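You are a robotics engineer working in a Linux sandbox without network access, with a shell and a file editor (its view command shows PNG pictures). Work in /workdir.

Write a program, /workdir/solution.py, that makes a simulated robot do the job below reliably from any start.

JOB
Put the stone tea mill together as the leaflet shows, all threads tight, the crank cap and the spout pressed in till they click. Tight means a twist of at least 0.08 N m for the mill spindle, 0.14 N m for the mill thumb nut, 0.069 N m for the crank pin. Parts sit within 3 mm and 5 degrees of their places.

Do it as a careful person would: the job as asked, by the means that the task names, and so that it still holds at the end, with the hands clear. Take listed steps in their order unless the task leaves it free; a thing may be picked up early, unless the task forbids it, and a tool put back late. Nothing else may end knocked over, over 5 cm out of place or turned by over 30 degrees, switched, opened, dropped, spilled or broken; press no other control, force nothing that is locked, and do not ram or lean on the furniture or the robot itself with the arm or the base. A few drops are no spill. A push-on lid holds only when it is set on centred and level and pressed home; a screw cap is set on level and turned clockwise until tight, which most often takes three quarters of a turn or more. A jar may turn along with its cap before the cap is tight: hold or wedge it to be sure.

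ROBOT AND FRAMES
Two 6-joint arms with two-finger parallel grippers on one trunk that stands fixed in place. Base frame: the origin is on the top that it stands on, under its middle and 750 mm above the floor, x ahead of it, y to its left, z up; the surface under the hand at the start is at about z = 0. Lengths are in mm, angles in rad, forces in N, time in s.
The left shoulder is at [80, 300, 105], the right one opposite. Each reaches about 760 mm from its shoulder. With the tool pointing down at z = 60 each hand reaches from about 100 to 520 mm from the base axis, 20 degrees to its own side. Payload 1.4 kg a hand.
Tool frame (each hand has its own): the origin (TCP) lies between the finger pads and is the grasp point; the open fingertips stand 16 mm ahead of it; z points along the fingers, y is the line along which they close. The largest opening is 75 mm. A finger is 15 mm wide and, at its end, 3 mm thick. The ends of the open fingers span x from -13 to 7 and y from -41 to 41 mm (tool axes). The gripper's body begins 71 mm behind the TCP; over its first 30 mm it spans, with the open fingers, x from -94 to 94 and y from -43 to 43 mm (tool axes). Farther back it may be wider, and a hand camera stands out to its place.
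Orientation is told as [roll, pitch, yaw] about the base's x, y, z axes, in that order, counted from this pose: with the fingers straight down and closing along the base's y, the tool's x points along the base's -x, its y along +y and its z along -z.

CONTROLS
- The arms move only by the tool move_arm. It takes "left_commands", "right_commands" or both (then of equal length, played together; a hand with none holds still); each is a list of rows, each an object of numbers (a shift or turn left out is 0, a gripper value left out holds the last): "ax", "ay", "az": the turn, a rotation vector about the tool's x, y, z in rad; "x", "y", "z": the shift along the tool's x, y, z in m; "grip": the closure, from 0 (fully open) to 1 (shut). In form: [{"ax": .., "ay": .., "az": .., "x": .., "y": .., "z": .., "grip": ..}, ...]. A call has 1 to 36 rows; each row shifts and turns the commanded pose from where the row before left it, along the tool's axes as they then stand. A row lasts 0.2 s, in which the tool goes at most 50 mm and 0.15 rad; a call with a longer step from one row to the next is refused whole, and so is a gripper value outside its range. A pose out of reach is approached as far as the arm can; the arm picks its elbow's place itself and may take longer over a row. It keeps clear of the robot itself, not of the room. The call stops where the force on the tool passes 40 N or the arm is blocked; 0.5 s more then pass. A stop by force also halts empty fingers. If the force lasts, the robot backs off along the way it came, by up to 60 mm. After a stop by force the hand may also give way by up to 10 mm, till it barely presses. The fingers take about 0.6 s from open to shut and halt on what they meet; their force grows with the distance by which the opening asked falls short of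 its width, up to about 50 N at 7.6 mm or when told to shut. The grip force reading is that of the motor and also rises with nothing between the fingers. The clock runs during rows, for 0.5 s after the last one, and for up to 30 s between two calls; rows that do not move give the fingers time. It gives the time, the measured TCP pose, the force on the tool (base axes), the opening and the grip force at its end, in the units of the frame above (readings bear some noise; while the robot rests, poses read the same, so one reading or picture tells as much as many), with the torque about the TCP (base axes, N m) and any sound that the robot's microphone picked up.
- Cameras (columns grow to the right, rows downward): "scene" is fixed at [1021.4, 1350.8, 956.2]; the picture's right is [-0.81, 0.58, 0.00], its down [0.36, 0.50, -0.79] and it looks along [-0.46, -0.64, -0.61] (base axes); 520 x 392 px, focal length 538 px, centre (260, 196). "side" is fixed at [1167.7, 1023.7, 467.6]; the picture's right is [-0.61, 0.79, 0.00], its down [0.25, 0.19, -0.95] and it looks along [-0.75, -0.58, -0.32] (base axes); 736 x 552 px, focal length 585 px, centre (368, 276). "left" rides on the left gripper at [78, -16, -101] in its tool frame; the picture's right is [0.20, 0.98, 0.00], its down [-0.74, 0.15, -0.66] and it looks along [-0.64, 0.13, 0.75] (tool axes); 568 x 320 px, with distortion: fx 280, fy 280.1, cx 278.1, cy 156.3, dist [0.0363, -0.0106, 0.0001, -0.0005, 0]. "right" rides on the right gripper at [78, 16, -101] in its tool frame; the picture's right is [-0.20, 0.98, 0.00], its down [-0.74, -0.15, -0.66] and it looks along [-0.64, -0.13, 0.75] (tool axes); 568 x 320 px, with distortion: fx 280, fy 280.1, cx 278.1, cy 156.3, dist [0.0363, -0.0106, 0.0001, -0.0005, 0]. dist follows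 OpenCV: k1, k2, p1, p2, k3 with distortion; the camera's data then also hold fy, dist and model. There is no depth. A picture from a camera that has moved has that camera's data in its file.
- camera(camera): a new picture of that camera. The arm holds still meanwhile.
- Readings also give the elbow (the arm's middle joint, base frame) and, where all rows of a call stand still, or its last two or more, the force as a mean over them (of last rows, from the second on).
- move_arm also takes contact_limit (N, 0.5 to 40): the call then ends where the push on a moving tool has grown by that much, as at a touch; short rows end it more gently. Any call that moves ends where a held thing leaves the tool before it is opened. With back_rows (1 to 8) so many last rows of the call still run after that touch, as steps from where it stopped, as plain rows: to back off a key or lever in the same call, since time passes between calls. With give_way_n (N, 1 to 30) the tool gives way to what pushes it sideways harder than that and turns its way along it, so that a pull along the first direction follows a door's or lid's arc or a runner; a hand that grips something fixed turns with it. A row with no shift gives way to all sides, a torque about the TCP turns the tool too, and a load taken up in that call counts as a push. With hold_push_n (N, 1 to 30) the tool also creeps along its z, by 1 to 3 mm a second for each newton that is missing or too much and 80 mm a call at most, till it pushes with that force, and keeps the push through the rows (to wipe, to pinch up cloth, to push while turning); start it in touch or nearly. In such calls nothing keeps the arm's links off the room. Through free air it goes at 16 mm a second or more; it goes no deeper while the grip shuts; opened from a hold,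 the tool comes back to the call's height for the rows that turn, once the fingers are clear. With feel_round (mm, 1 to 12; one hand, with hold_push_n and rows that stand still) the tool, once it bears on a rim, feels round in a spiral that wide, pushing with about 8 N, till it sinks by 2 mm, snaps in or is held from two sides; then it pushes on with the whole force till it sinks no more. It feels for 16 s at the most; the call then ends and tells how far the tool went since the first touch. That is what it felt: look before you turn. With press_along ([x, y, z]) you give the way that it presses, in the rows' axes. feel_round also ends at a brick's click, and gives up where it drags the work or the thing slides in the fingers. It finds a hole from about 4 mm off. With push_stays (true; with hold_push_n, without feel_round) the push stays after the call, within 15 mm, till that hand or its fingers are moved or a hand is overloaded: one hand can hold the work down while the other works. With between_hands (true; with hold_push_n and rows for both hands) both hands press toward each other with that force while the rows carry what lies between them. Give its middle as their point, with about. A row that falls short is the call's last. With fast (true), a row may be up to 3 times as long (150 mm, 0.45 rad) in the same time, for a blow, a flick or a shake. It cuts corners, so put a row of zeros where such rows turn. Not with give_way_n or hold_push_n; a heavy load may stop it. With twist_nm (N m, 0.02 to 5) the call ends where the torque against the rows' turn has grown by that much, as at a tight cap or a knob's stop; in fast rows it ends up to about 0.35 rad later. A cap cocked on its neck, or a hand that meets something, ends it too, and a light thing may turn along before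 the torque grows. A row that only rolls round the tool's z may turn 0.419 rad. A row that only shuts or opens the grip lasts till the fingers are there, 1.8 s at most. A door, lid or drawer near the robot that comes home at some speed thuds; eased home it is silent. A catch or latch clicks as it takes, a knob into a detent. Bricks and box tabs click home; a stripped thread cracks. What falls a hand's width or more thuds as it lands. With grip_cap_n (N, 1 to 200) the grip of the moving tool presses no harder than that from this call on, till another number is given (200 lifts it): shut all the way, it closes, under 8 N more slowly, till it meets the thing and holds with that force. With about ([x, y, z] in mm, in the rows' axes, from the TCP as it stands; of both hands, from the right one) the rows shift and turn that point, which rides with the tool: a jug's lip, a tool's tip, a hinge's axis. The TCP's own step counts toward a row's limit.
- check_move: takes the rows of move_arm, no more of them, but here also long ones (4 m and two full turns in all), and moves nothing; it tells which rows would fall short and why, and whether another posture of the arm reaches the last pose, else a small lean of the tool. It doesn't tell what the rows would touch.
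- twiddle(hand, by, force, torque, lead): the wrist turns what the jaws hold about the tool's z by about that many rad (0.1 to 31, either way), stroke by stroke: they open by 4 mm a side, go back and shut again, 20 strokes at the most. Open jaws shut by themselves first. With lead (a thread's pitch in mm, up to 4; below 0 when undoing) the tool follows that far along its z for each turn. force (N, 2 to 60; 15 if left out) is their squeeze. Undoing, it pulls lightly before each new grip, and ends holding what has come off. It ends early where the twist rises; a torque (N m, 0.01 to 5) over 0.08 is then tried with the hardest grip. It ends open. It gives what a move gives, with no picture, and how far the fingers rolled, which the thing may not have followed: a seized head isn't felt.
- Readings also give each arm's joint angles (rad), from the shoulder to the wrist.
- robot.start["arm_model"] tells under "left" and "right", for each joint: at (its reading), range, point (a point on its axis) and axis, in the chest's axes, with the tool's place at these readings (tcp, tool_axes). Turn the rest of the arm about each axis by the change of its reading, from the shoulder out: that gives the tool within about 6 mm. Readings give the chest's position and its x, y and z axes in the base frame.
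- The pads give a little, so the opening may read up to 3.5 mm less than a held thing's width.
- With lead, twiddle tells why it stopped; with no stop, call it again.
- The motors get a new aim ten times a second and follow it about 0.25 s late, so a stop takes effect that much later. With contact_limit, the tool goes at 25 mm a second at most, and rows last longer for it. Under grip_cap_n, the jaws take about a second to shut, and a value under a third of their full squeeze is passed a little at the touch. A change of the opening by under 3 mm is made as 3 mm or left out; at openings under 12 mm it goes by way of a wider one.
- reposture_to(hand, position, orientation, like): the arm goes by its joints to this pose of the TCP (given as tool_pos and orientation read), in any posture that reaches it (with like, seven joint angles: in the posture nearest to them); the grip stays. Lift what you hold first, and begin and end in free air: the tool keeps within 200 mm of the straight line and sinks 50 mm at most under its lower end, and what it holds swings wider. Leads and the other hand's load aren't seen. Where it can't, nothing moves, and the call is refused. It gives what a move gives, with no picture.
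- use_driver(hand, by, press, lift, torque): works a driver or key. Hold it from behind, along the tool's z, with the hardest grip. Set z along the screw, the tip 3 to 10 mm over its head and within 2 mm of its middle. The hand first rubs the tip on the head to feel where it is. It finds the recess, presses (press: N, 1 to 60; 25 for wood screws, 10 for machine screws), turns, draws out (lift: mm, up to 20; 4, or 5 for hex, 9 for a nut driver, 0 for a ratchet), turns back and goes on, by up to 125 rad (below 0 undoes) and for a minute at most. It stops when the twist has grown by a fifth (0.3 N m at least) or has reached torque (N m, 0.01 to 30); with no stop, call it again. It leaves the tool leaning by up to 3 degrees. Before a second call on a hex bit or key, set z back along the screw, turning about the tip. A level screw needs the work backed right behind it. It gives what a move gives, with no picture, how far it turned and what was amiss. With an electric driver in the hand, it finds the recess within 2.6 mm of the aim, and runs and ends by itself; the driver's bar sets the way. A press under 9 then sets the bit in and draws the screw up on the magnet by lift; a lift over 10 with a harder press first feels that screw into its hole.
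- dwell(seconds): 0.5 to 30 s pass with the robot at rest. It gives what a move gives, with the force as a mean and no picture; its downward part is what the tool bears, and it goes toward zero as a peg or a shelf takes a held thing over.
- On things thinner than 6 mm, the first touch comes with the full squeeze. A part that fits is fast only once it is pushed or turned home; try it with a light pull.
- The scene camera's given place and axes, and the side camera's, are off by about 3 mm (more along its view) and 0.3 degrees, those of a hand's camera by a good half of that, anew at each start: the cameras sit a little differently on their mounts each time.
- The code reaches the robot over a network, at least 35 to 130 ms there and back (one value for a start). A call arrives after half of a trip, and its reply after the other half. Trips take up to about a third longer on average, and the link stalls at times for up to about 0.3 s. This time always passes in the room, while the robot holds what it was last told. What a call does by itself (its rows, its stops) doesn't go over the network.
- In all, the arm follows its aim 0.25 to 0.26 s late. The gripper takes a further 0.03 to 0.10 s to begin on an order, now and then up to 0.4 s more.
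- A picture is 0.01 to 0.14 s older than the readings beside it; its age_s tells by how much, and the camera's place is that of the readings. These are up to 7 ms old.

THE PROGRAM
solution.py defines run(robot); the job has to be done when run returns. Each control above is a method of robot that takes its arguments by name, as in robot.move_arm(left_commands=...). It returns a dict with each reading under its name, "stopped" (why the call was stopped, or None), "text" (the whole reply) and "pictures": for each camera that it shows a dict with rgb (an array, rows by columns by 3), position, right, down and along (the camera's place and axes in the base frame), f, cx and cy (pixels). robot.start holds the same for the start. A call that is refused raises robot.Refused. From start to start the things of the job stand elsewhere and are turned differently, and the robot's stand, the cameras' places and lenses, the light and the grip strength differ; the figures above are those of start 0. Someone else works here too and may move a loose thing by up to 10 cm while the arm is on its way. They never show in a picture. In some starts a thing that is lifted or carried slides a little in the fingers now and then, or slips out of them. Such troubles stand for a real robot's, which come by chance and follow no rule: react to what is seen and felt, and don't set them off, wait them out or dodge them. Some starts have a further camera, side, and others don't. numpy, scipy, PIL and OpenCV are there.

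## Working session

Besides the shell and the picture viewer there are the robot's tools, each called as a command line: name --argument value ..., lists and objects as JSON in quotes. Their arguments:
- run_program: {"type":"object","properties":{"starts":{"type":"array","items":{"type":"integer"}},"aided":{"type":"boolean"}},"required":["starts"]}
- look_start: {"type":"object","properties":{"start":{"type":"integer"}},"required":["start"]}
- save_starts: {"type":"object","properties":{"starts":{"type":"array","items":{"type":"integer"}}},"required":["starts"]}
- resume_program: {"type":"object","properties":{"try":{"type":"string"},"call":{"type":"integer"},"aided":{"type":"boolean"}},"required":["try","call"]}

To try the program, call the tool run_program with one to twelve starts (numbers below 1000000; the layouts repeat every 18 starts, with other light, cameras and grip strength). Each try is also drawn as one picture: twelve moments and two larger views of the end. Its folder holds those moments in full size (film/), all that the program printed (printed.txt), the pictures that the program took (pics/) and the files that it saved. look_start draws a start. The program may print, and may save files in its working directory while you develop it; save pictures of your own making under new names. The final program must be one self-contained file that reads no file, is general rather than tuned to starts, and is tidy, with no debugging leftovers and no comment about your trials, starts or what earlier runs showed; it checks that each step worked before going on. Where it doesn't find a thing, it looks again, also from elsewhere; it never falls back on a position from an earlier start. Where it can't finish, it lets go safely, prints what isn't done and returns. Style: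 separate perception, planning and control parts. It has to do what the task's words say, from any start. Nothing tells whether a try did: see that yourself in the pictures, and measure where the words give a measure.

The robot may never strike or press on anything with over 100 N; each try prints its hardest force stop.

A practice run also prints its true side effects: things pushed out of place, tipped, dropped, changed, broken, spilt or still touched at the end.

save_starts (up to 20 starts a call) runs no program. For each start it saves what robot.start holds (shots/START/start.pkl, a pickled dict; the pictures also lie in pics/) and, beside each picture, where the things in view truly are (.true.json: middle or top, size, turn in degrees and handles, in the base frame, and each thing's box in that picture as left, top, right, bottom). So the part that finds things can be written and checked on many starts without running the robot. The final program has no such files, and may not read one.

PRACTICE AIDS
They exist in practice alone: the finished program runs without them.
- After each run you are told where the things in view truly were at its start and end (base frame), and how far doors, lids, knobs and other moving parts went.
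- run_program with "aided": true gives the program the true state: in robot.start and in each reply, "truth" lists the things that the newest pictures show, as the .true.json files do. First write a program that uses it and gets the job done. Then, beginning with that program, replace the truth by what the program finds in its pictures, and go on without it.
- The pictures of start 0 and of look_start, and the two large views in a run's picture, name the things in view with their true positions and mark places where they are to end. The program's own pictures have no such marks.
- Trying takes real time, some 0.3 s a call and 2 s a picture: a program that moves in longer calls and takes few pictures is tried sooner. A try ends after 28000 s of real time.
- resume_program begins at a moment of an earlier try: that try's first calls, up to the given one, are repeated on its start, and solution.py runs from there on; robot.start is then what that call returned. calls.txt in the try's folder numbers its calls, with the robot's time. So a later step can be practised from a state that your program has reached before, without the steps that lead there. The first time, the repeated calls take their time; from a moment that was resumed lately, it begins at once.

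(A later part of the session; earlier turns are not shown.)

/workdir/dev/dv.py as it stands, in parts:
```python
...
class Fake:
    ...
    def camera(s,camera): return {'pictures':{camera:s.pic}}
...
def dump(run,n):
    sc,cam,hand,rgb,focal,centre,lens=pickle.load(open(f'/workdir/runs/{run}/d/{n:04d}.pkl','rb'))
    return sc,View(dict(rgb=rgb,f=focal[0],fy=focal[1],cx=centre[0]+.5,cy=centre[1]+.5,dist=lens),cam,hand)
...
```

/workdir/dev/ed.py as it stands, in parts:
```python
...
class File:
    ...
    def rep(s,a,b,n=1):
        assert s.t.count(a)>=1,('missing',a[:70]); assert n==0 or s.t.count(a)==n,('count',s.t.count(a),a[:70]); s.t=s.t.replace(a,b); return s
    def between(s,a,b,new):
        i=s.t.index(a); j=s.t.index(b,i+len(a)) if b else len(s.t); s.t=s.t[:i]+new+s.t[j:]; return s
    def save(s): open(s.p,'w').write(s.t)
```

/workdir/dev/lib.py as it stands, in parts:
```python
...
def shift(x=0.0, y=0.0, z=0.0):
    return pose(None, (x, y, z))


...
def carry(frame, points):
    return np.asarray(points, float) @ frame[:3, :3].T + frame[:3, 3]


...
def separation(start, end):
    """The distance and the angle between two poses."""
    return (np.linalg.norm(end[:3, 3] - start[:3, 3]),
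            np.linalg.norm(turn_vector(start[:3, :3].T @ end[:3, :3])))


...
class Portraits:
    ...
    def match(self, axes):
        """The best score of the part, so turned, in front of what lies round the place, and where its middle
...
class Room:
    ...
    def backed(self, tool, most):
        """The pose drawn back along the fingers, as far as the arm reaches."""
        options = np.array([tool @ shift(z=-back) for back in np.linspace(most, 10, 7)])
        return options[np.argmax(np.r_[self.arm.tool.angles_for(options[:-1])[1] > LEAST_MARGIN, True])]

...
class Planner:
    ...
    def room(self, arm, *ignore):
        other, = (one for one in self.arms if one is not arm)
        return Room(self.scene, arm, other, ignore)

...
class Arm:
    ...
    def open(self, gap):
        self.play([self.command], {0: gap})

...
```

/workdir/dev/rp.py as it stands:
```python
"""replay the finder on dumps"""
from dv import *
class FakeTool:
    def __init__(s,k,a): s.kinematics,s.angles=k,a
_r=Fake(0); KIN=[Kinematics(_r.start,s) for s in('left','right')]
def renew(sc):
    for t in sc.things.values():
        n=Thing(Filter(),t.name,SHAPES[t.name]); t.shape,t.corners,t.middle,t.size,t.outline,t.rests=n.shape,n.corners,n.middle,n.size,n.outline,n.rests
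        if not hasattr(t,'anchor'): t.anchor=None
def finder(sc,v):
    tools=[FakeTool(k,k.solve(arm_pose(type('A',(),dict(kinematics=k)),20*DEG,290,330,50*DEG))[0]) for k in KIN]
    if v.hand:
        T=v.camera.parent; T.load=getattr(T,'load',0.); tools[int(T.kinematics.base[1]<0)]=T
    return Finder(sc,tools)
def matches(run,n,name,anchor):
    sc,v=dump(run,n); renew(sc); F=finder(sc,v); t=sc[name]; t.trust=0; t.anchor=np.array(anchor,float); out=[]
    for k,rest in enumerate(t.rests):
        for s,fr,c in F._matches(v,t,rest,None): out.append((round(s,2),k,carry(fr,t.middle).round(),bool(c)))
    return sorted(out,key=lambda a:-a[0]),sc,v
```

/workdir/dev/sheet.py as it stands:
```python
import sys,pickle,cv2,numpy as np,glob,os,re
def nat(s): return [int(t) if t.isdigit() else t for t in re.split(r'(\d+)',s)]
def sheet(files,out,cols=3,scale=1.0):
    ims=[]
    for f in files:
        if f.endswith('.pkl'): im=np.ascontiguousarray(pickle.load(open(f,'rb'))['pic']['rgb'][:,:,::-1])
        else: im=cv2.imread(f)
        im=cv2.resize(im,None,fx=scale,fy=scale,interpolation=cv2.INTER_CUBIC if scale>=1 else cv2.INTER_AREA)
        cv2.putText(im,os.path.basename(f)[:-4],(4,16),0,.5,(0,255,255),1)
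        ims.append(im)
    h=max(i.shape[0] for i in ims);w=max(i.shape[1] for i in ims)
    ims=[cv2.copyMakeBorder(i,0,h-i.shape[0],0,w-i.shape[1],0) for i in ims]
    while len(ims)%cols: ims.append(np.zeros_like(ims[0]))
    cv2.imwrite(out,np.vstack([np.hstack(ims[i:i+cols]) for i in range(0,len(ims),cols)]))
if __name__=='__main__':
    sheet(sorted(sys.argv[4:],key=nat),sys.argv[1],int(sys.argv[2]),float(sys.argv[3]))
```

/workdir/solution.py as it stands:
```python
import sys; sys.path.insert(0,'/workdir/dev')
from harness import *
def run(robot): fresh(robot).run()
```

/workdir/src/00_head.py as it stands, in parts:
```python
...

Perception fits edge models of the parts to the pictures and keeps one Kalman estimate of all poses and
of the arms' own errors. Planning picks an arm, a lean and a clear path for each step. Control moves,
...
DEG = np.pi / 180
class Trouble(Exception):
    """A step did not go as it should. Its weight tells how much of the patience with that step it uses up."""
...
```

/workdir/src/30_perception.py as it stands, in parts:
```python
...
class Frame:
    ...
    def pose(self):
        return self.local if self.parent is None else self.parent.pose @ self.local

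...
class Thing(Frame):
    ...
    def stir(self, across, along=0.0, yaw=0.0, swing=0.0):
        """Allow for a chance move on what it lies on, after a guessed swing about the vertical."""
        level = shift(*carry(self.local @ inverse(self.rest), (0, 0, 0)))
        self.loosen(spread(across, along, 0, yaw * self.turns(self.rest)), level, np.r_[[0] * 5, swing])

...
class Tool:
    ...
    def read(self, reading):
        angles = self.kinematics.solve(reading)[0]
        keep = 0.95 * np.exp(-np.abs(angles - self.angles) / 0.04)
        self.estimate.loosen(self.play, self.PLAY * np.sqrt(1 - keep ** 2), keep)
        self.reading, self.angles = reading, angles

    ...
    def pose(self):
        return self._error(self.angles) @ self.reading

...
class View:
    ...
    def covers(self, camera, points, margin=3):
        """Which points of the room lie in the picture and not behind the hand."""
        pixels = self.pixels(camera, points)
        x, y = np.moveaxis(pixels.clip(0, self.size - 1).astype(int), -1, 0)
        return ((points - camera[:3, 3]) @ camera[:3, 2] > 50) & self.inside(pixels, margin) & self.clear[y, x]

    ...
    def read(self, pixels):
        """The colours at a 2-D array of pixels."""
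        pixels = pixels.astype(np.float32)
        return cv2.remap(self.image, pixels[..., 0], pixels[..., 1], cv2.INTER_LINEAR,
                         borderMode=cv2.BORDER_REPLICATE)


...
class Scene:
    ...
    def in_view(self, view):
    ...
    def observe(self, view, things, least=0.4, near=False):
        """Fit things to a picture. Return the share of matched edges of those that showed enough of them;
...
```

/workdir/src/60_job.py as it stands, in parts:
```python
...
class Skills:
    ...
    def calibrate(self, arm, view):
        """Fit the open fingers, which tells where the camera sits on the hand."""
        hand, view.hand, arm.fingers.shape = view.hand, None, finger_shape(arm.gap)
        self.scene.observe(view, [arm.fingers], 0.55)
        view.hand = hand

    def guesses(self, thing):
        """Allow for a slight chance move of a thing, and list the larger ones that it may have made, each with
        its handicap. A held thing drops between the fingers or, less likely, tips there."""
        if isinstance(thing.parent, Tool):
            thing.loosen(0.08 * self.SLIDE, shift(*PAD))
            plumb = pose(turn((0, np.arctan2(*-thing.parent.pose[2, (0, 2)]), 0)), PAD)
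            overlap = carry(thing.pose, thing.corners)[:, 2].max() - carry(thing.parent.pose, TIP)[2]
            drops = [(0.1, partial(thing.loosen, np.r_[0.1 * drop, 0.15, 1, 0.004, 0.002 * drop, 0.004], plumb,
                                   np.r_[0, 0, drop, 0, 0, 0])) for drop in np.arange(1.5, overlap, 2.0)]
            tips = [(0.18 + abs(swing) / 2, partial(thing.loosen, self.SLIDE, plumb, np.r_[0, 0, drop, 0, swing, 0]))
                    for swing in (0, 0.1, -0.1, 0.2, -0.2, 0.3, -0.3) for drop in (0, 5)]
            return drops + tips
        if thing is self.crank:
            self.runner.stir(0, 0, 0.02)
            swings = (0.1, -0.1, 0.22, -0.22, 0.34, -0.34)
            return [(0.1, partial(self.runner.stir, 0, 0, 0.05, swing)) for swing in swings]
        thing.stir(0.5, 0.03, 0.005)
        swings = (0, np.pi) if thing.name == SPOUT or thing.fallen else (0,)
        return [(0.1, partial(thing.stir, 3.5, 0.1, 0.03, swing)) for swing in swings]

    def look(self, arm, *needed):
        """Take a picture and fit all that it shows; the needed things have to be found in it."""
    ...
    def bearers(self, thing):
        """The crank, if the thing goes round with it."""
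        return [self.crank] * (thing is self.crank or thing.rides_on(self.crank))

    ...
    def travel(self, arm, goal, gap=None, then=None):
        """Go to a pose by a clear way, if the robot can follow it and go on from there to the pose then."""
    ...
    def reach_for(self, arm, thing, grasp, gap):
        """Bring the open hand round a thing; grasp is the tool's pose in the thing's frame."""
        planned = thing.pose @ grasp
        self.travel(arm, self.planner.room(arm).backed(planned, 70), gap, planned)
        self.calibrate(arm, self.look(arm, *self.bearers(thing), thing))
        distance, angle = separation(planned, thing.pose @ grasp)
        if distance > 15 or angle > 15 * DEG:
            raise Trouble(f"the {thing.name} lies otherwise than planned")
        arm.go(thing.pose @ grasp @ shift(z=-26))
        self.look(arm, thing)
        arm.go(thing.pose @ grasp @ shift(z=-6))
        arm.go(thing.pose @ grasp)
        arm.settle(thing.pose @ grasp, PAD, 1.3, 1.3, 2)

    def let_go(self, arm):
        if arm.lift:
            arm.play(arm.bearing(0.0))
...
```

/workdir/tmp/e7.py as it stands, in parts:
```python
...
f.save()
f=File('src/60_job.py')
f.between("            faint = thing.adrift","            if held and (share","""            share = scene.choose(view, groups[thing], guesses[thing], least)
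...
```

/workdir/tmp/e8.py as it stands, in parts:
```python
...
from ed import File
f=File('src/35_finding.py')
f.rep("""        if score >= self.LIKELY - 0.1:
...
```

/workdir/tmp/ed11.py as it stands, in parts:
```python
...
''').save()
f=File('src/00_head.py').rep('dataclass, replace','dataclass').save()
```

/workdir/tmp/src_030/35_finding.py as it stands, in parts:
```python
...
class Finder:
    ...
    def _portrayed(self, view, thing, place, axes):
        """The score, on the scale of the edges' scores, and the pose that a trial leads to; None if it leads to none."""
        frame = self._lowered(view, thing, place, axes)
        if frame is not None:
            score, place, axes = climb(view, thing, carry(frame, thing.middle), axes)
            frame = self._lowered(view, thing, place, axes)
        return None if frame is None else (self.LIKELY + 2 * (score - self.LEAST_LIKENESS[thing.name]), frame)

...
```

```bash
cd /workdir; cat /tmp/bash_jobs.1000/bc1da2e64f61/stdout; cd runs/030_start106; grep -n "spout" log.txt | cut -c1-170 | sed -n '1,3p;/need spout/p' | head -30; python3 ../../dev/sheet.py /tmp/a.jpg 2 0.8 v/0721.jpg v/0723.jpg v/0740.jpg v/0744.jpg
```

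```text
167
1:   0        scan base- board?0.91(241,124) stone?0.78(201,-333) hopper- lid?0.94(439,-407) bowl?0.70(176,237) sieve?0.53(181,443) spout?0.73(135,-55) cup?0.85(210,687) 
4:   3        scan base?0.71(298,-67) board?0.91(240,122) stone?0.83(200,-334) hopper?0.51(457,-275) lid?0.94(438,-409) bowl?0.73(175,235) sieve- spout?0.73(134,-57) cup?
6:   6        scan base!1.01(298,-67) board?0.91(241,123) stone?0.83(201,-333) hopper?0.64(456,-277) lid?0.94(438,-409) bowl!1.01(176,236) sieve- spout!0.99(134,-57) cup?
851: 721        need spout=0.88 guesses 0 moved (-0.5,-0.4,-0.0) 0.1deg
854: 723        need spout=0.80 guesses 2 moved (-0.3,-0.3,0.2) 179.6deg
879: 740        need spout=0.01 guesses 2 moved (0.0,0.0,0.0) 0.0deg
891: 749        need spout=0.88 guesses 0 moved (-0.1,-0.1,0.0) 0.1deg
894: 751        need spout=0.90 guesses 0 moved (-0.2,0.1,-0.0) 0.1deg
901: 757        need spout=0.86 guesses 0 moved (-0.2,0.3,0.6) 2.2deg
904: 760        need spout=0.62 guesses 13 moved (-0.1,-1.2,-1.4) 4.2deg
910: 763        need spout=0.85 guesses 0 moved (-0.1,-0.2,0.1) 0.2deg
919: 771        need spout=0.97 guesses 0 moved (0.2,-1.4,0.2) 0.6deg
922: 774        need spout=0.88 guesses 0 moved (0.1,0.5,-0.3) 0.2deg
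935: 786        need spout=0.88 guesses 0 moved (0.2,0.4,-1.2) 0.6deg
```

View /tmp/a.jpg

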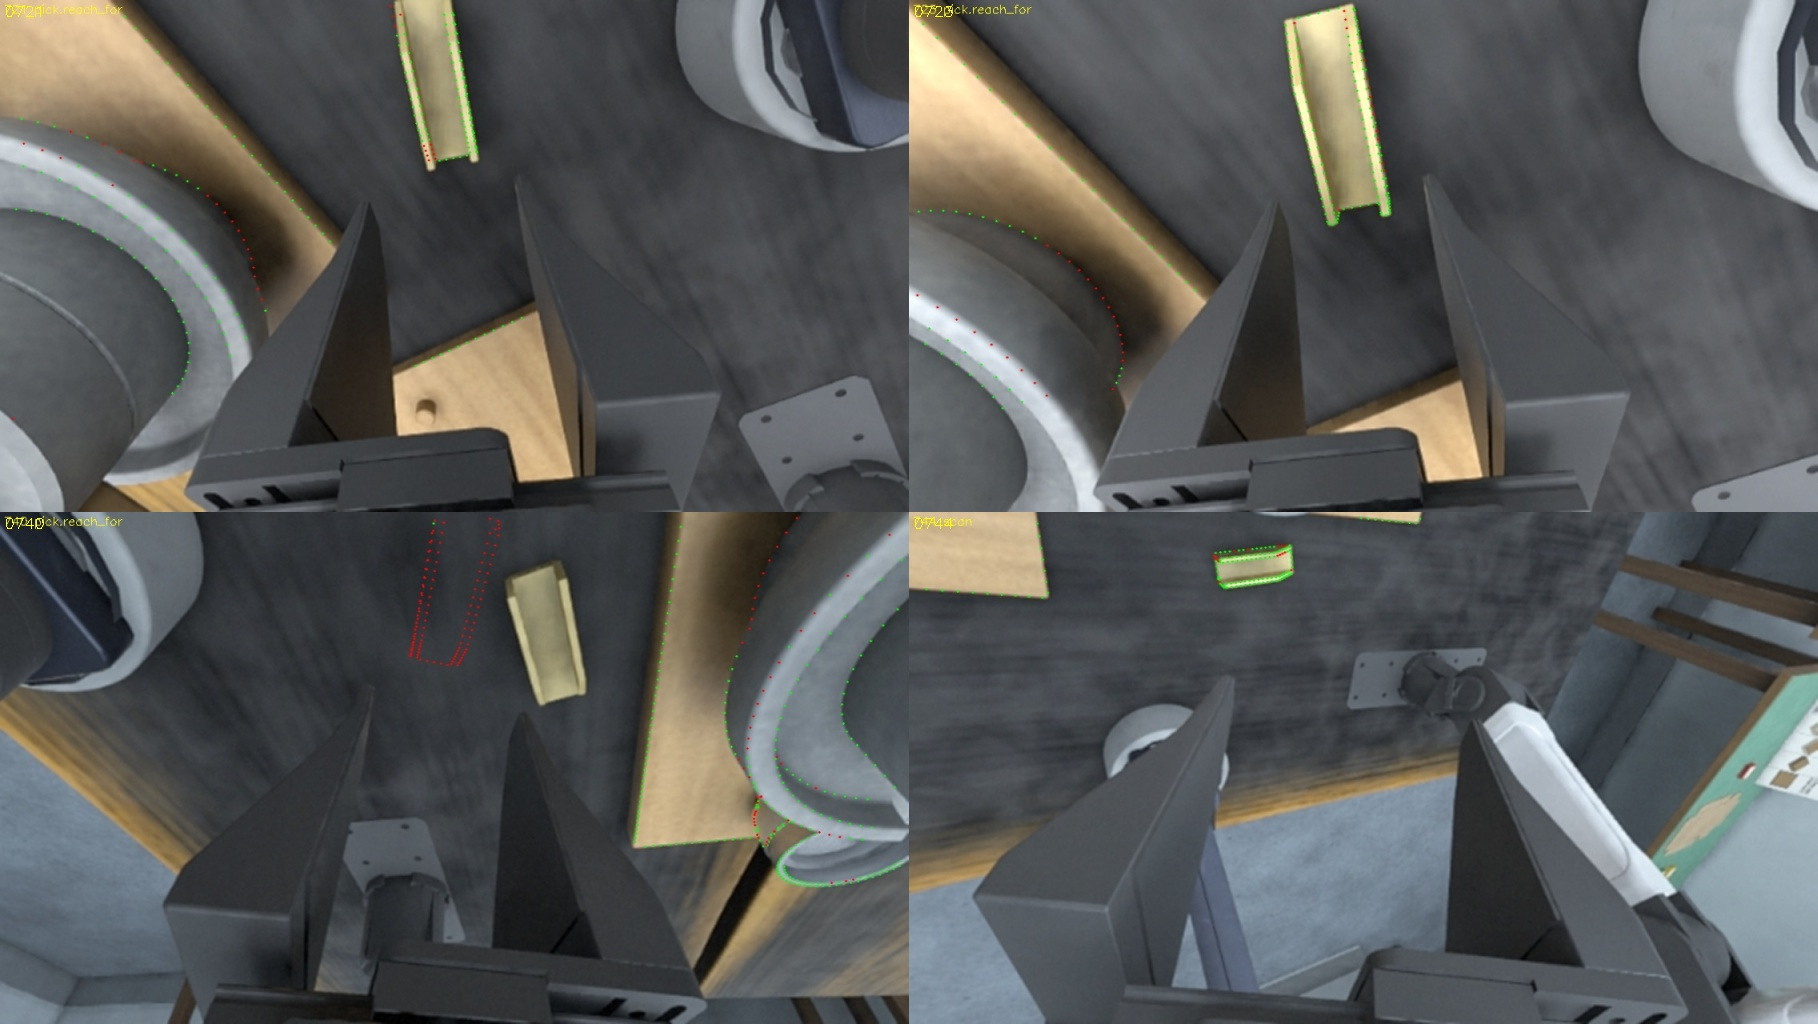

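```bash
cd /workdir; cat /tmp/bash_jobs.1000/bc1da2e64f61/stdout; cat > tmp/r5.py <<'E'
import sys; sys.path.insert(0,'/workdir/dev')
from rp import *
from multiprocessing import Pool
def cases():
    out=[]
    for L in sorted(glob.glob('/workdir/runs/0[123]*_start*/log.txt')):
        run=L.split('/')[-2]; prev=''
        if not os.path.exists(f'/workdir/runs/{run}/d') or run[:3] not in('019','026','030'): continue
        lines=open(L).read().split('\n')
        for i,l in enumerate(lines):
            m=re.match(r' *(\d+) +need spout=(\S+) guesses (\d+) moved \S+ (\S+)deg',l)
            if m and 'reach_for.look' in lines[i-1]+lines[i-2] and float(m[2])>.45: out.append((run,int(m[1]),float(m[2]),float(m[4])))
    return out
def one(c):
    run,n,share,ang=c
    try: sc,v=dump(run,n)
    except Exception: return None
    renew(sc); t=sc[SPOUT]
    if t.parent: return None
    sc.observe(v,[x for x in sc.in_view(v) if x is not t and x.trust==2],.5); before=sc.state; r=[]
    for sw in (0,np.pi):
        t.stir(3.5,.1,.03,sw); r.append(sc.observe(v,[t],0).get(t,0)); d=np.linalg.norm(t.pose[:3,3]-v.camera.pose[:3,3]); cov=v.covers(v.camera.pose,carry(t.pose,t.outline)).mean(); sc.state=before
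    return '%s@%d d%.0f cov%.2f as is %.2f flipped %.2f %s'%(run,n,d,cov,*r,'FLIP' if ang>90 else '')
if __name__=='__main__':
    for r in map(one,cases()):
        if r: print(r)
E
python3 tmp/r5.py
```

```text
167
030_start100@758 d224 cov1.00 as is 0.98 flipped 0.77 
030_start100@760 d181 cov1.00 as is 0.96 flipped 0.81 
030_start101@674 d209 cov0.50 as is 0.96 flipped 0.80 
030_start101@676 d163 cov0.83 as is 0.95 flipped 0.74 
030_start102@702 d193 cov0.50 as is 0.98 flipped 0.70 
030_start102@704 d154 cov1.00 as is 0.87 flipped 0.63 
030_start102@721 d216 cov1.00 as is 0.97 flipped 0.79 
030_start102@723 d174 cov1.00 as is 0.86 flipped 0.65 
030_start103@672 d204 cov0.67 as is 0.97 flipped 0.90 
030_start103@674 d160 cov1.00 as is 0.94 flipped 0.81 
030_start103@690 d214 cov1.00 as is 0.94 flipped 0.81 
030_start103@692 d174 cov1.00 as is 0.88 flipped 0.73 
030_start104@747 d209 cov0.75 as is 0.99 flipped 0.84 
030_start104@749 d165 cov1.00 as is 0.97 flipped 0.72 
030_start105@692 d204 cov0.50 as is 0.98 flipped 0.86 
030_start105@694 d162 cov0.75 as is 0.93 flipped 0.66 
030_start106@721 d208 cov0.50 as is 0.90 flipped 0.98 
030_start106@723 d165 cov0.83 as is 0.75 flipped 0.88 FLIP
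030_start106@749 d225 cov1.00 as is 0.88 flipped 0.64 
030_start106@751 d184 cov1.00 as is 0.91 flipped 0.68 
030_start107@733 d214 cov1.00 as is 0.96 flipped 0.83 
030_start107@735 d176 cov1.00 as is 0.86 flipped 0.66 
030_start96@761 d216 cov0.50 as is 0.95 flipped 0.90 
030_start96@763 d163 cov1.00 as is 0.98 flipped 0.69 
030_start97@659 d204 cov0.50 as is 0.96 flipped 0.81 
030_start97@661 d163 cov0.83 as is 0.91 flipped 0.69 
030_start98@739 d209 cov0.50 as is 0.90 flipped 0.74 
030_start98@741 d165 cov0.75 as is 0.92 flipped 0.64 
```

```bash
cd /workdir; cat > tmp/e1.py <<'E'
import sys; sys.path.insert(0,'/workdir/dev')
from ed import File
f=File('src/60_job.py')
f.rep('''        swings = (0, np.pi) if thing.name == SPOUT or thing.fallen else (0,)
        return [(0.1, partial(thing.stir, 3.5, 0.1, 0.03, swing)) for swing in swings]
''','''        swings = (0, np.pi) if thing.name == SPOUT or thing.fallen else (0,)
        handicap = 0.04 if thing.name == SPOUT and not thing.parent else 0.1
        return [(handicap, partial(thing.stir, 3.5, 0.1, 0.03, swing)) for swing in swings]
''')
f.rep('''        planned = thing.pose @ grasp
        self.travel(arm, self.planner.room(arm).backed(planned, 70), gap, planned)
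        self.calibrate(arm, self.look(arm, *self.bearers(thing), thing))
        distance, angle = separation(planned, thing.pose @ grasp)
        if distance > 15 or angle > 15 * DEG:
            raise Trouble(f"the {thing.name} lies otherwise than planned")
        arm.go(thing.pose @ grasp @ shift(z=-26))
        self.look(arm, thing)
        arm.go(thing.pose @ grasp @ shift(z=-6))
''','''        planned = thing.pose @ grasp

        def approach(back):
            distance, angle = separation(planned, thing.pose @ grasp)
            if distance > 15 or angle > 15 * DEG:
                raise Trouble(f"the {thing.name} lies otherwise than planned")
            arm.go(thing.pose @ grasp @ shift(z=-back))

        self.travel(arm, self.planner.room(arm).backed(planned, 70), gap, planned)
        self.calibrate(arm, self.look(arm, *self.bearers(thing), thing))
        approach(26)
        self.look(arm, thing)
        approach(6)
''')
f.save()
f=File('src/35_finding.py')
f.rep('''"""The score, on the scale of the edges' scores, and the pose that a trial leads to; None if it leads to none."""''','''"""The score, on the scale of the edges' scores, and the pose that a trial leads to, if any."""''').save()
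f=File('src/00_head.py')
f.between('Perception fits','"""\nimport','''Perception fits edge models of the parts to the pictures, or shaded portraits where a part has fallen, and
keeps one Kalman estimate of all poses and of the arms' own errors. Planning picks an arm, a lean and a clear
path for each step. Control moves, feels and checks. Lengths are in mm, angles in rad, forces in N.
''').save()
E
python3 tmp/e1.py; sleep 120; cat /tmp/bash_jobs.1000/bc1da2e64f61/stdout /tmp/bash_jobs.1000/bc1da2e64f61/stderr
```

```text
167
wb 0 vis 49 right 39 right sure 31 wrong 7 wrong sure 1
wb 1 vis 49 right 40 right sure 34 wrong 6 wrong sure 1

real	11m17.592s
user	20m49.445s
sys	0m2.157s
```

```bash
cd /workdir; cat build.sh; ./build.sh; wc -l src/*.py; awk 'length>120' dev/lib.py | head; cat tmp/m1.py | head -40
```

```text
#!/bin/bash
# joins src/ into lib.py (for experiments) ; with "final" also into solution.py
cd /workdir
python3 - "$@" <<'P'
import glob,sys
text='\n\n\n'.join(open(f).read().strip('\n') for f in sorted(glob.glob('src/*.py')))+'\n'
open('dev/lib.py','w').write(text)
if 'final' in sys.argv: open('solution.py','w').write(text)
P
    58 src/00_head.py
   221 src/10_geometry.py
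   159 src/20_models.py
    59 src/25_kinematics.py
   585 src/30_perception.py
   134 src/33_portraits.py
   304 src/35_finding.py
   521 src/40_planning.py
   185 src/50_control.py
   610 src/60_job.py
  2836 total
import sys; sys.path.insert(0,'/workdir/dev')
from harness import *
from mock import Mock
k=int(sys.argv[1]); d=f'/workdir/tmp/mock_start{k}'; os.system(f'rm -rf {d}'); os.makedirs(d); os.chdir(d); G['dump']=False
m=Mock(k); job=fresh(m); t0=time.time()
job.run(); print(m.verdict(),time.time()-t0)
```

```bash
cd /workdir; rm -rf tmp/src_031; cp -r src tmp/src_031; (timeout 560 python3 tmp/m1.py 0 > tmp/m1_0.txt 2>&1 &); timeout 560 python3 tmp/m1.py 7 > tmp/m1_7.txt 2>&1; sleep 5; tail -n 8 tmp/m1_0.txt tmp/m1_7.txt
```

```text
==> tmp/m1_0.txt <==

==> tmp/m1_7.txt <==
The mill is put together.
([], np.float64(-0.1), 603) 177.76206851005554
```

```bash
cd /workdir; cat src/00_head.py src/60_job.py | head -420
```

```text
"""Assemble the stone tea mill in the leaflet's order.

Perception fits edge models of the parts to the pictures, or shaded portraits where a part has fallen, and
keeps one Kalman estimate of all poses and of the arms' own errors. Planning picks an arm, a lean and a clear
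path for each step. Control moves, feels and checks. Lengths are in mm, angles in rad, forces in N.
"""
import itertools
import re
from collections import defaultdict
from contextlib import contextmanager, suppress
from dataclasses import dataclass
from functools import cached_property, partial

import cv2
import numpy as np
from scipy.spatial import ConvexHull, Delaunay
from scipy.spatial.transform import Rotation

UP = np.array([0.0, 0.0, 1.0])
DOWN = np.diag([-1.0, 1.0, -1.0])
DEG = np.pi / 180


class Trouble(Exception):
    """A step did not go as it should. Its weight tells how much of the patience with that step it uses up."""

    weight = 1.0


class Blocked(Trouble):
    """An arm could not make a move."""

    weight = 0.6


class Jammed(Trouble):
    """A held part did not go on."""

    weight = 1.5


class Stuck(Trouble):
    """No plan was found."""


class Missing(Trouble):
    """A thing was searched for in vain."""

    weight = 4.0


@contextmanager
def reckoning():
    """A computation that breaks down on odd data is a trouble like any other."""
    try:
        yield
    except (ArithmeticError, LookupError, ValueError, cv2.error) as error:
        raise Trouble(f"a computation failed: {error!r}") from error
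# ======================================================================================================
# The job
# ======================================================================================================

class Skills:
    """Looking and moving about. One arm works at a time, while the other rests."""

    GOOD = 0.5
    SLIDE = np.array([2.0, 0.15, 2.5, 0.004, 0.04, 0.004])

    def __init__(self, robot):
        self.robot, self.scene = robot, Scene()
        self.arms, self.active = [Arm(robot, side, self.scene) for side in ("left", "right")], None
        self.overhead = Frame(self.scene.estimate)
        self.overhead.put(None, picture_pose(robot.start["pictures"]["scene"]), spread(3, 5, 0.005, 0.005))
        self.finder = Finder(self.scene, [arm.tool for arm in self.arms])
        self.planner = Planner(self.scene, self.arms, self.finder)
        self.mill, self.runner, self.crank = (self.scene[name] for name in ("mill base", "runner stone", "crank"))
        self.glances = defaultdict(list)  # the poses at which each thing has been looked for

    # ---- looking -------------------------------------------------------------------------------------

    def calibrate(self, arm, view):
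        """Fit the open fingers, which tells where the camera sits on the hand."""
        hand, view.hand, arm.fingers.shape = view.hand, None, finger_shape(arm.gap)
        self.scene.observe(view, [arm.fingers], 0.55)
        view.hand = hand

    def guesses(self, thing):
        """Allow for a slight chance move of a thing, and list the larger ones that it may have made, each with
        its handicap. A held thing drops between the fingers or, less likely, tips there."""
        if isinstance(thing.parent, Tool):
            thing.loosen(0.08 * self.SLIDE, shift(*PAD))
            plumb = pose(turn((0, np.arctan2(*-thing.parent.pose[2, (0, 2)]), 0)), PAD)
            overlap = carry(thing.pose, thing.corners)[:, 2].max() - carry(thing.parent.pose, TIP)[2]
            drops = [(0.1, partial(thing.loosen, np.r_[0.1 * drop, 0.15, 1, 0.004, 0.002 * drop, 0.004], plumb,
                                   np.r_[0, 0, drop, 0, 0, 0])) for drop in np.arange(1.5, overlap, 2.0)]
            tips = [(0.18 + abs(swing) / 2, partial(thing.loosen, self.SLIDE, plumb, np.r_[0, 0, drop, 0, swing, 0]))
                    for swing in (0, 0.1, -0.1, 0.2, -0.2, 0.3, -0.3) for drop in (0, 5)]
            return drops + tips
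        if thing is self.crank:
            self.runner.stir(0, 0, 0.02)
            swings = (0.1, -0.1, 0.22, -0.22, 0.34, -0.34)
            return [(0.1, partial(self.runner.stir, 0, 0, 0.05, swing)) for swing in swings]
        thing.stir(0.5, 0.03, 0.005)
        swings = (0, np.pi) if thing.name == SPOUT or thing.fallen else (0,)
        handicap = 0.04 if thing.name == SPOUT and not thing.parent else 0.1
        return [(handicap, partial(thing.stir, 3.5, 0.1, 0.03, swing)) for swing in swings]

    def look(self, arm, *needed):
        """Take a picture and fit all that it shows; the needed things have to be found in it."""
        scene, view = self.scene, arm.view()
        guesses = {thing: self.guesses(thing) for thing in needed}
        groups = {thing: [thing] for thing in needed}
        if self.crank in needed:
            groups[self.crank] += [rider for rider in scene.family(self.crank)[1:] if rider not in needed]
        others = [thing for thing in scene.in_view(view)
                  if thing not in sum(groups.values(), []) and not thing.rides_on(arm.tool)]
        riders = [thing for thing in others if any(map(thing.rides_on, needed))]
        shares = scene.observe(view, [thing for thing in others if thing not in riders], self.GOOD)
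        for thing in self.finder.missed(view, shares):
            self.doubt(thing)
        for thing in needed:
            held, least = thing.parent is arm.tool, 0.33 if thing is self.crank else 0.45
            share = scene.choose(view, groups[thing], guesses[thing], least)
            share = self.finder.refit(view, thing, share) or share
            if held and (share < 0.25 or not arm.holds):
                raise Trouble(f"the {thing.name} has slipped")
            if not held and share < least:
                self.doubt(thing)
                raise Trouble(f"the {thing.name} isn't where it was")
            thing.trust = Thing.SURE
        scene.observe(view, riders, self.GOOD)
        return view

    def bearers(self, thing):
        """The crank, if the thing goes round with it."""
        return [self.crank] * (thing is self.crank or thing.rides_on(self.crank))

    def doubt(self, thing):
        """Have a thing searched for again. One on a peg may have been moved with its board, or off its peg."""
        if thing.parent is self.scene["peg board"]:
            thing.anchor = thing.pose[:3, 3]
            self.doubt(thing.parent)
        thing.trust = Thing.LOST if thing.parent and thing is not self.crank else Thing.SIGHTED
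        self.glances[thing] = []

    def loaded(self, arm):
        return any(thing.parent is arm.tool for thing in self.scene.found)

    def look_out(self, arm, tool):
        self.travel(arm, tool, None if self.loaded(arm) else FULL_GAP)

    def inspect(self, thing):
        """Look at a thing from a place that shows it well."""
        arm, tool = self.planner.close_up([(thing, thing.pose)], self.active)
        self.look_out(arm, tool)
        self.look(arm, thing)

    def leads(self, wanted):
        """The things that deserve a closer look, each with the pose at which to look for it."""
        def fresh(thing, frame, most):
            earlier = [separation(frame, other)[0] < 50 for other in self.glances[thing]]
            return sum(earlier) < most and len(earlier) < 3 * most

        leads = [(thing, thing.pose) for thing in self.scene.found
                 if thing.trust == Thing.SIGHTED and fresh(thing, thing.pose, 2 if thing.name in BYSTANDERS else 3)]
        for thing in wanted:
            haunts = [host.pose @ local for host, local in thing.haunts if not host.lost]
            leads += [(thing, haunt) for haunt in haunts if thing.trust == Thing.LOST and fresh(thing, haunt, 1)][:1]
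        return sorted(leads, key=lambda lead: (lead[0].name in BYSTANDERS, len(self.glances[lead[0]])))

    @reckoning()
    def survey(self, wanted):
        """Look round, from ever new places, until the wanted things are found and nothing is in doubt."""
        table = table_points(self.arms)
        seen, overhead_turn = np.zeros(len(table)), 4 if self.active else 0
        self.glances.update({thing: [] for thing in wanted})
        for count in range(30):
            lost = [thing for thing in wanted
                    if thing.lost or thing.trust < Thing.SURE and thing.name not in BYSTANDERS]
            leads = self.leads(wanted)
            if not lost and not leads:
                return
            if count == overhead_turn:
                self.park()
                self.finder.scan(View(self.robot.camera(camera="scene")["pictures"]["scene"], self.overhead))
                continue
            if leads:
                self.glances[leads[0][0]].append(leads[0][1])
                arm, tool = self.planner.close_up(leads, self.active)
            else:
                middles = [thing.pose[:3, 3] for thing in lost + [self.mill] if thing.known][:1]
                worths = sum((1 / (1 + ((table - middle) ** 2).sum(1) / 200 ** 2) for middle in middles),
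                             np.full(len(table), 0.05))
                detail = 0.9 if min(thing.size for thing in lost) < 60 else 0.4
                arm, tool, shown = self.planner.viewpoint(table, worths, seen, detail, self.active)
                if np.maximum(shown - seen, 0).sum() < 8:
                    return
                seen = np.maximum(seen, shown)
            arm.failures.append((tool, 1.0))
            with suppress(Blocked):
                self.look_out(arm, tool)
            self.finder.scan(self.active.view())

    # ---- moving about --------------------------------------------------------------------------------

    def travel(self, arm, goal, gap=None, then=None):
        """Go to a pose by a clear way, if the robot can follow it and go on from there to the pose then."""
        if self.active not in (None, arm):
            self.park()
        self.active, arm.aim = arm, goal if then is None else then
        arm.resync()
        onward = [] if then is None else [arm.tool.reading_for(then)]
        take_off = [arm.pose, shift(z=30) @ arm.pose] if arm.lift < arm.tool.load else []
        ways = self.planner.room(arm).route(take_off[-1] if take_off else arm.pose, goal, max(gap or 0, arm.gap))
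        for stops in itertools.islice(ways, 5):
            commands = arm.joint_path([*take_off, *stops], 26 if self.loaded(arm) else 42)
            if arm.allows(commands + onward):
                row = sum(separation(commands[0], command)[0] < 40 for command in commands[:-1][:6])
                arm.play(commands, {} if gap is None else {row: gap})
                arm.lift = arm.tool.load
                return arm.resync()
        raise Blocked(f"the {arm.side} arm has no clear way")

    def park(self):
        if self.active:
            self.travel(self.active, rest_pose(self.active))
        self.active = None

    def reach_for(self, arm, thing, grasp, gap):
        """Bring the open hand round a thing; grasp is the tool's pose in the thing's frame."""
        planned = thing.pose @ grasp

        def approach(back):
            distance, angle = separation(planned, thing.pose @ grasp)
            if distance > 15 or angle > 15 * DEG:
                raise Trouble(f"the {thing.name} lies otherwise than planned")
            arm.go(thing.pose @ grasp @ shift(z=-back))

        self.travel(arm, self.planner.room(arm).backed(planned, 70), gap, planned)
        self.calibrate(arm, self.look(arm, *self.bearers(thing), thing))
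        approach(26)
        self.look(arm, thing)
        approach(6)
        arm.go(thing.pose @ grasp)
        arm.settle(thing.pose @ grasp, PAD, 1.3, 1.3, 2)

    def let_go(self, arm):
        if arm.lift:
            arm.play(arm.bearing(0.0))
        arm.tool.load = 0.0
        if arm.holds:
            arm.open(opening(arm.gap + 1, NARROW))
        arm.go(self.planner.room(arm).backed(arm.pose, 50), 15)


class Assembly(Skills):
    """The leaflet's steps. Each raises Trouble where it goes wrong, and can be taken up again from there."""

    PATIENCE, FUMBLES = 12, 3
    PROBES = ((0, 0), (0, 0), (1.5, 0), (-1.5, 0), (0, 1.5), (0, -1.5), (3, 0), (-3, 0))

    def __init__(self, robot):
        super().__init__(robot)
        self.done, self.turned, self.fumbles = set(), 0.0, 0

    # ---- carrying ------------------------------------------------------------------------------------

    def pick(self, step, transfer):
        """Take a part and lift it. One that is taken askew turns its face toward the pads."""
        thing, arm, closing = self.scene[step.name], transfer.arm, transfer.grasp[:3, 1]
        self.reach_for(arm, thing, transfer.grasp, transfer.gap)
        if thing.anchor is None:
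            thing.anchor = thing.pose[:3, 3]
        arm.close(step.force)
        if not arm.spans(transfer.width):
            self.doubt(thing)
            raise Trouble(f"the fingers missed the {thing.name}")
        face = closing * (np.abs(closing) > 0.7 if step.name == SPOUT or abs(closing[2]) > 0.7 else (1, 1, 0))
        support, askew, self.fumbles = thing.parent, np.cross(unit(face), closing) @ transfer.grasp[:3, :3], 0
        thing.hand_to(arm.tool, spread(0.4, 0.3, 0.01, 0))
        thing.loosen(np.r_[0, 1.5, 0, np.abs(askew) / 2 + (0.01, 0, 0.01)], shift(*PAD), np.r_[0, 0, 0, askew / 2])
        thing.loosen(spread(0, 0, 0, 0.02 * (thing.name in TURNED)))
        if support is self.scene["peg board"]:
            support.loosen(spread(1.5, 0, 0, 0.02))
        if self.lift(step, arm) and transfer.stop is None:
            self.look(arm, thing)

    def lift(self, step, arm):
        """Raise the held part straight off what it stands on, and tell whether that was done. A heavy one on the
        table is taken up only as it is carried off, since the outstretched arm can't hold it still."""
        thing = self.scene[step.name]
        beside, above, _ = self.misfit(step)
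        arm.tool.load, arm.lift_point = step.weight, carry(thing.local, (0, 0, thing.middle[2]))
        if step.weight and beside >= 15:
            return False
        rise = step.clear - above if beside < 15 else 40 - thing.pose[2, 3] if thing.pose[2, 3] < 25 else 15
        start, taut = arm.pose, arm.bearing(step.weight)
        arm.play(taut + straight(taut[-1], shift(z=np.clip(rise, 0, 16)) @ taut[-1], 4))
        if rise > 16:
            arm.go(shift(z=rise) @ start)
        return True

    def put_down(self, step, arm, stop):
        """Leave the held part on the table, even if the picture fails to tell how it lies in the hand."""
        thing = self.scene[step.name]
        self.travel(arm, shift(z=30) @ stop @ inverse(thing.local), then=stop @ inverse(thing.local))
        with suppress(Trouble):
            self.look(arm, thing)
        arm.go(shift(z=8) @ stop @ inverse(thing.local))
        arm.slide((stop[2, 3] - 3 - thing.pose[2, 3]) * UP, 4)
        thing.settle()
        self.let_go(arm)

    def set_on(self, step, arm, landing):
        """Lower the held part onto its seat. Where it stops at the mouth, probe round about."""
        thing, host = self.scene[step.name], self.scene[step.host]

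        def goal(height, aside=(0, 0)):
            tool = self.planner.seat(step) @ shift(step.out, 0, height) @ landing @ inverse(thing.local)
            back = unit(tool[:3, 0] * (1, 1, 0))
            return shift(*aside[0] * back + aside[1] * np.cross(UP, back)) @ tool

        def line_up(tool, tolerance):
            arm.go(tool)
            arm.settle(tool, thing.local[:3, 3], tolerance, 2.5)

        def lower(height, pace):
            arm.slide((height - self.misfit(step)[1]) * UP, pace)

        def entered():
            beside, above, _ = self.misfit(step)
            return self.clicked(step) or beside < 7 and above < max(step.mouth - 3, (step.mouth + step.rest) / 2)

        self.travel(arm, goal(step.clear), then=goal(step.rest))
        self.look(arm, thing, self.mill, *self.bearers(host))
        if step.clear > step.mouth + 20:
            line_up(goal(step.clear - 4), 2.0)
        for aside in self.PROBES:
            line_up(goal(step.mouth + 6), 1.5)
            self.look(arm, thing, *self.bearers(host))
            line_up(goal(step.mouth + 3, aside), 0.7)
            lower(step.mouth - 8, 3)
            if step.snug:
                self.push(arm, thing.local[:3, 3], 32, lambda force: force >= 8 and not entered())
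            if entered():
                break
        else:
            raise Jammed(f"the {thing.name} doesn't go on the {host.name}")
        if step.out:
            arm.slide(-(step.out + 3) * self.mill.pose[:3, 0], 2)
        while self.misfit(step)[1] > step.rest + 14:
            height = self.misfit(step)[1] - 11
            arm.go(goal(height), 4)
            if self.misfit(step)[1] > height + 7:
                arm.relax()
                break
        else:
            lower(min(step.rest - 4, self.misfit(step)[1]), 6)
        here = inverse(host.pose) @ thing.pose
        thing.put(host, upright(*step.seat, yaw_of(here)) @ shift(z=np.clip(self.misfit(step)[1], 0, step.rest + 1)),
                  spread(0.7 + step.out, 2, 0.015, 0.02 * (thing.name in TURNED)))
        self.let_go(arm)

    def misfit(self, step):
        """How far a part lies beside its seat and above it, and how much it tilts."""
        here = inverse(self.planner.seat(step)) @ self.scene[step.name].pose
        return np.hypot(*here[:2, 3]), here[2, 3], tilt_of(here)

    def seated(self, step):
        thing, (beside, above, tilt) = self.scene[step.name], self.misfit(step)
        slack = 2 if step.finish == "press" else 1
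        return thing.parent is self.scene[step.host] and (self.clicked(step) or (
            beside < 4.5 and -4 < above < step.rest + 3.5 * slack and tilt < 5 * DEG * slack))

    def clicked(self, step):
        return step.finish == "press" and any(arm.clicked for arm in self.arms)

    def bring(self, step):
        """Take a part to its seat, by way of the table where no single grasp serves or a grasp keeps failing."""
        thing, seat = self.scene[step.name], (self.scene[step.host], shift(*step.seat) @ shift(z=step.rest))
        self.turned = 0.0
        for _ in range(7):
            stop, fallen = None, False
            if thing.rides_on(Tool):
                arm, = (arm for arm in self.arms if arm.tool is thing.parent)
            else:
                transfer = self.planner.transfer(step)
                arm, stop, fallen = transfer.arm, transfer.stop, thing.fallen
                self.pick(step, transfer)
            fit = stop is None and self.fumbles < self.FUMBLES and arm.spans(step.width)
            landing = self.planner.landing(step, arm) if fit else None
            if landing is None:
                self.put_down(step, arm, self.planner.put_aside(step, arm) if stop is None else stop)
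                if self.fumbles >= self.FUMBLES:
                    self.doubt(thing)
                    raise Trouble(f"the {thing.name} didn't lie well in the hand")
                if fallen:
                    self.look(arm, thing)
                continue
            thing.haunts = [seat] + [haunt for haunt in thing.haunts if haunt[0] is not seat[0]]
            self.set_on(step, arm, landing)
            self.look(arm, *self.bearers(thing), thing)
            if self.seated(step):
                return
            break
        raise Trouble(f"the {thing.name} isn't on its seat")

    # ---- turning and pressing ------------------------------------------------------------------------

    @staticmethod
    def arc(arm, place, grasp, start, end, angle=0.14):
        """Commands that swing the hand round the upright axis through a place."""
        lag = (arm.command - arm.tool.reading)[2, 3]
        azimuths = np.linspace(start, end, 2 + int(abs(end - start) / angle))[1:]
        return [shift(z=lag) @ arm.tool.reading_for(upright(*place, azimuth) @ grasp) for azimuth in azimuths]

    def take_for_turning(self, step, gap):
        """Bring an open hand round a seated part. Return the arm, the tool's pose at azimuth 0 over the part's
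        foot, and the least, the present and the greatest azimuth."""
        thing = self.scene[step.name]
```

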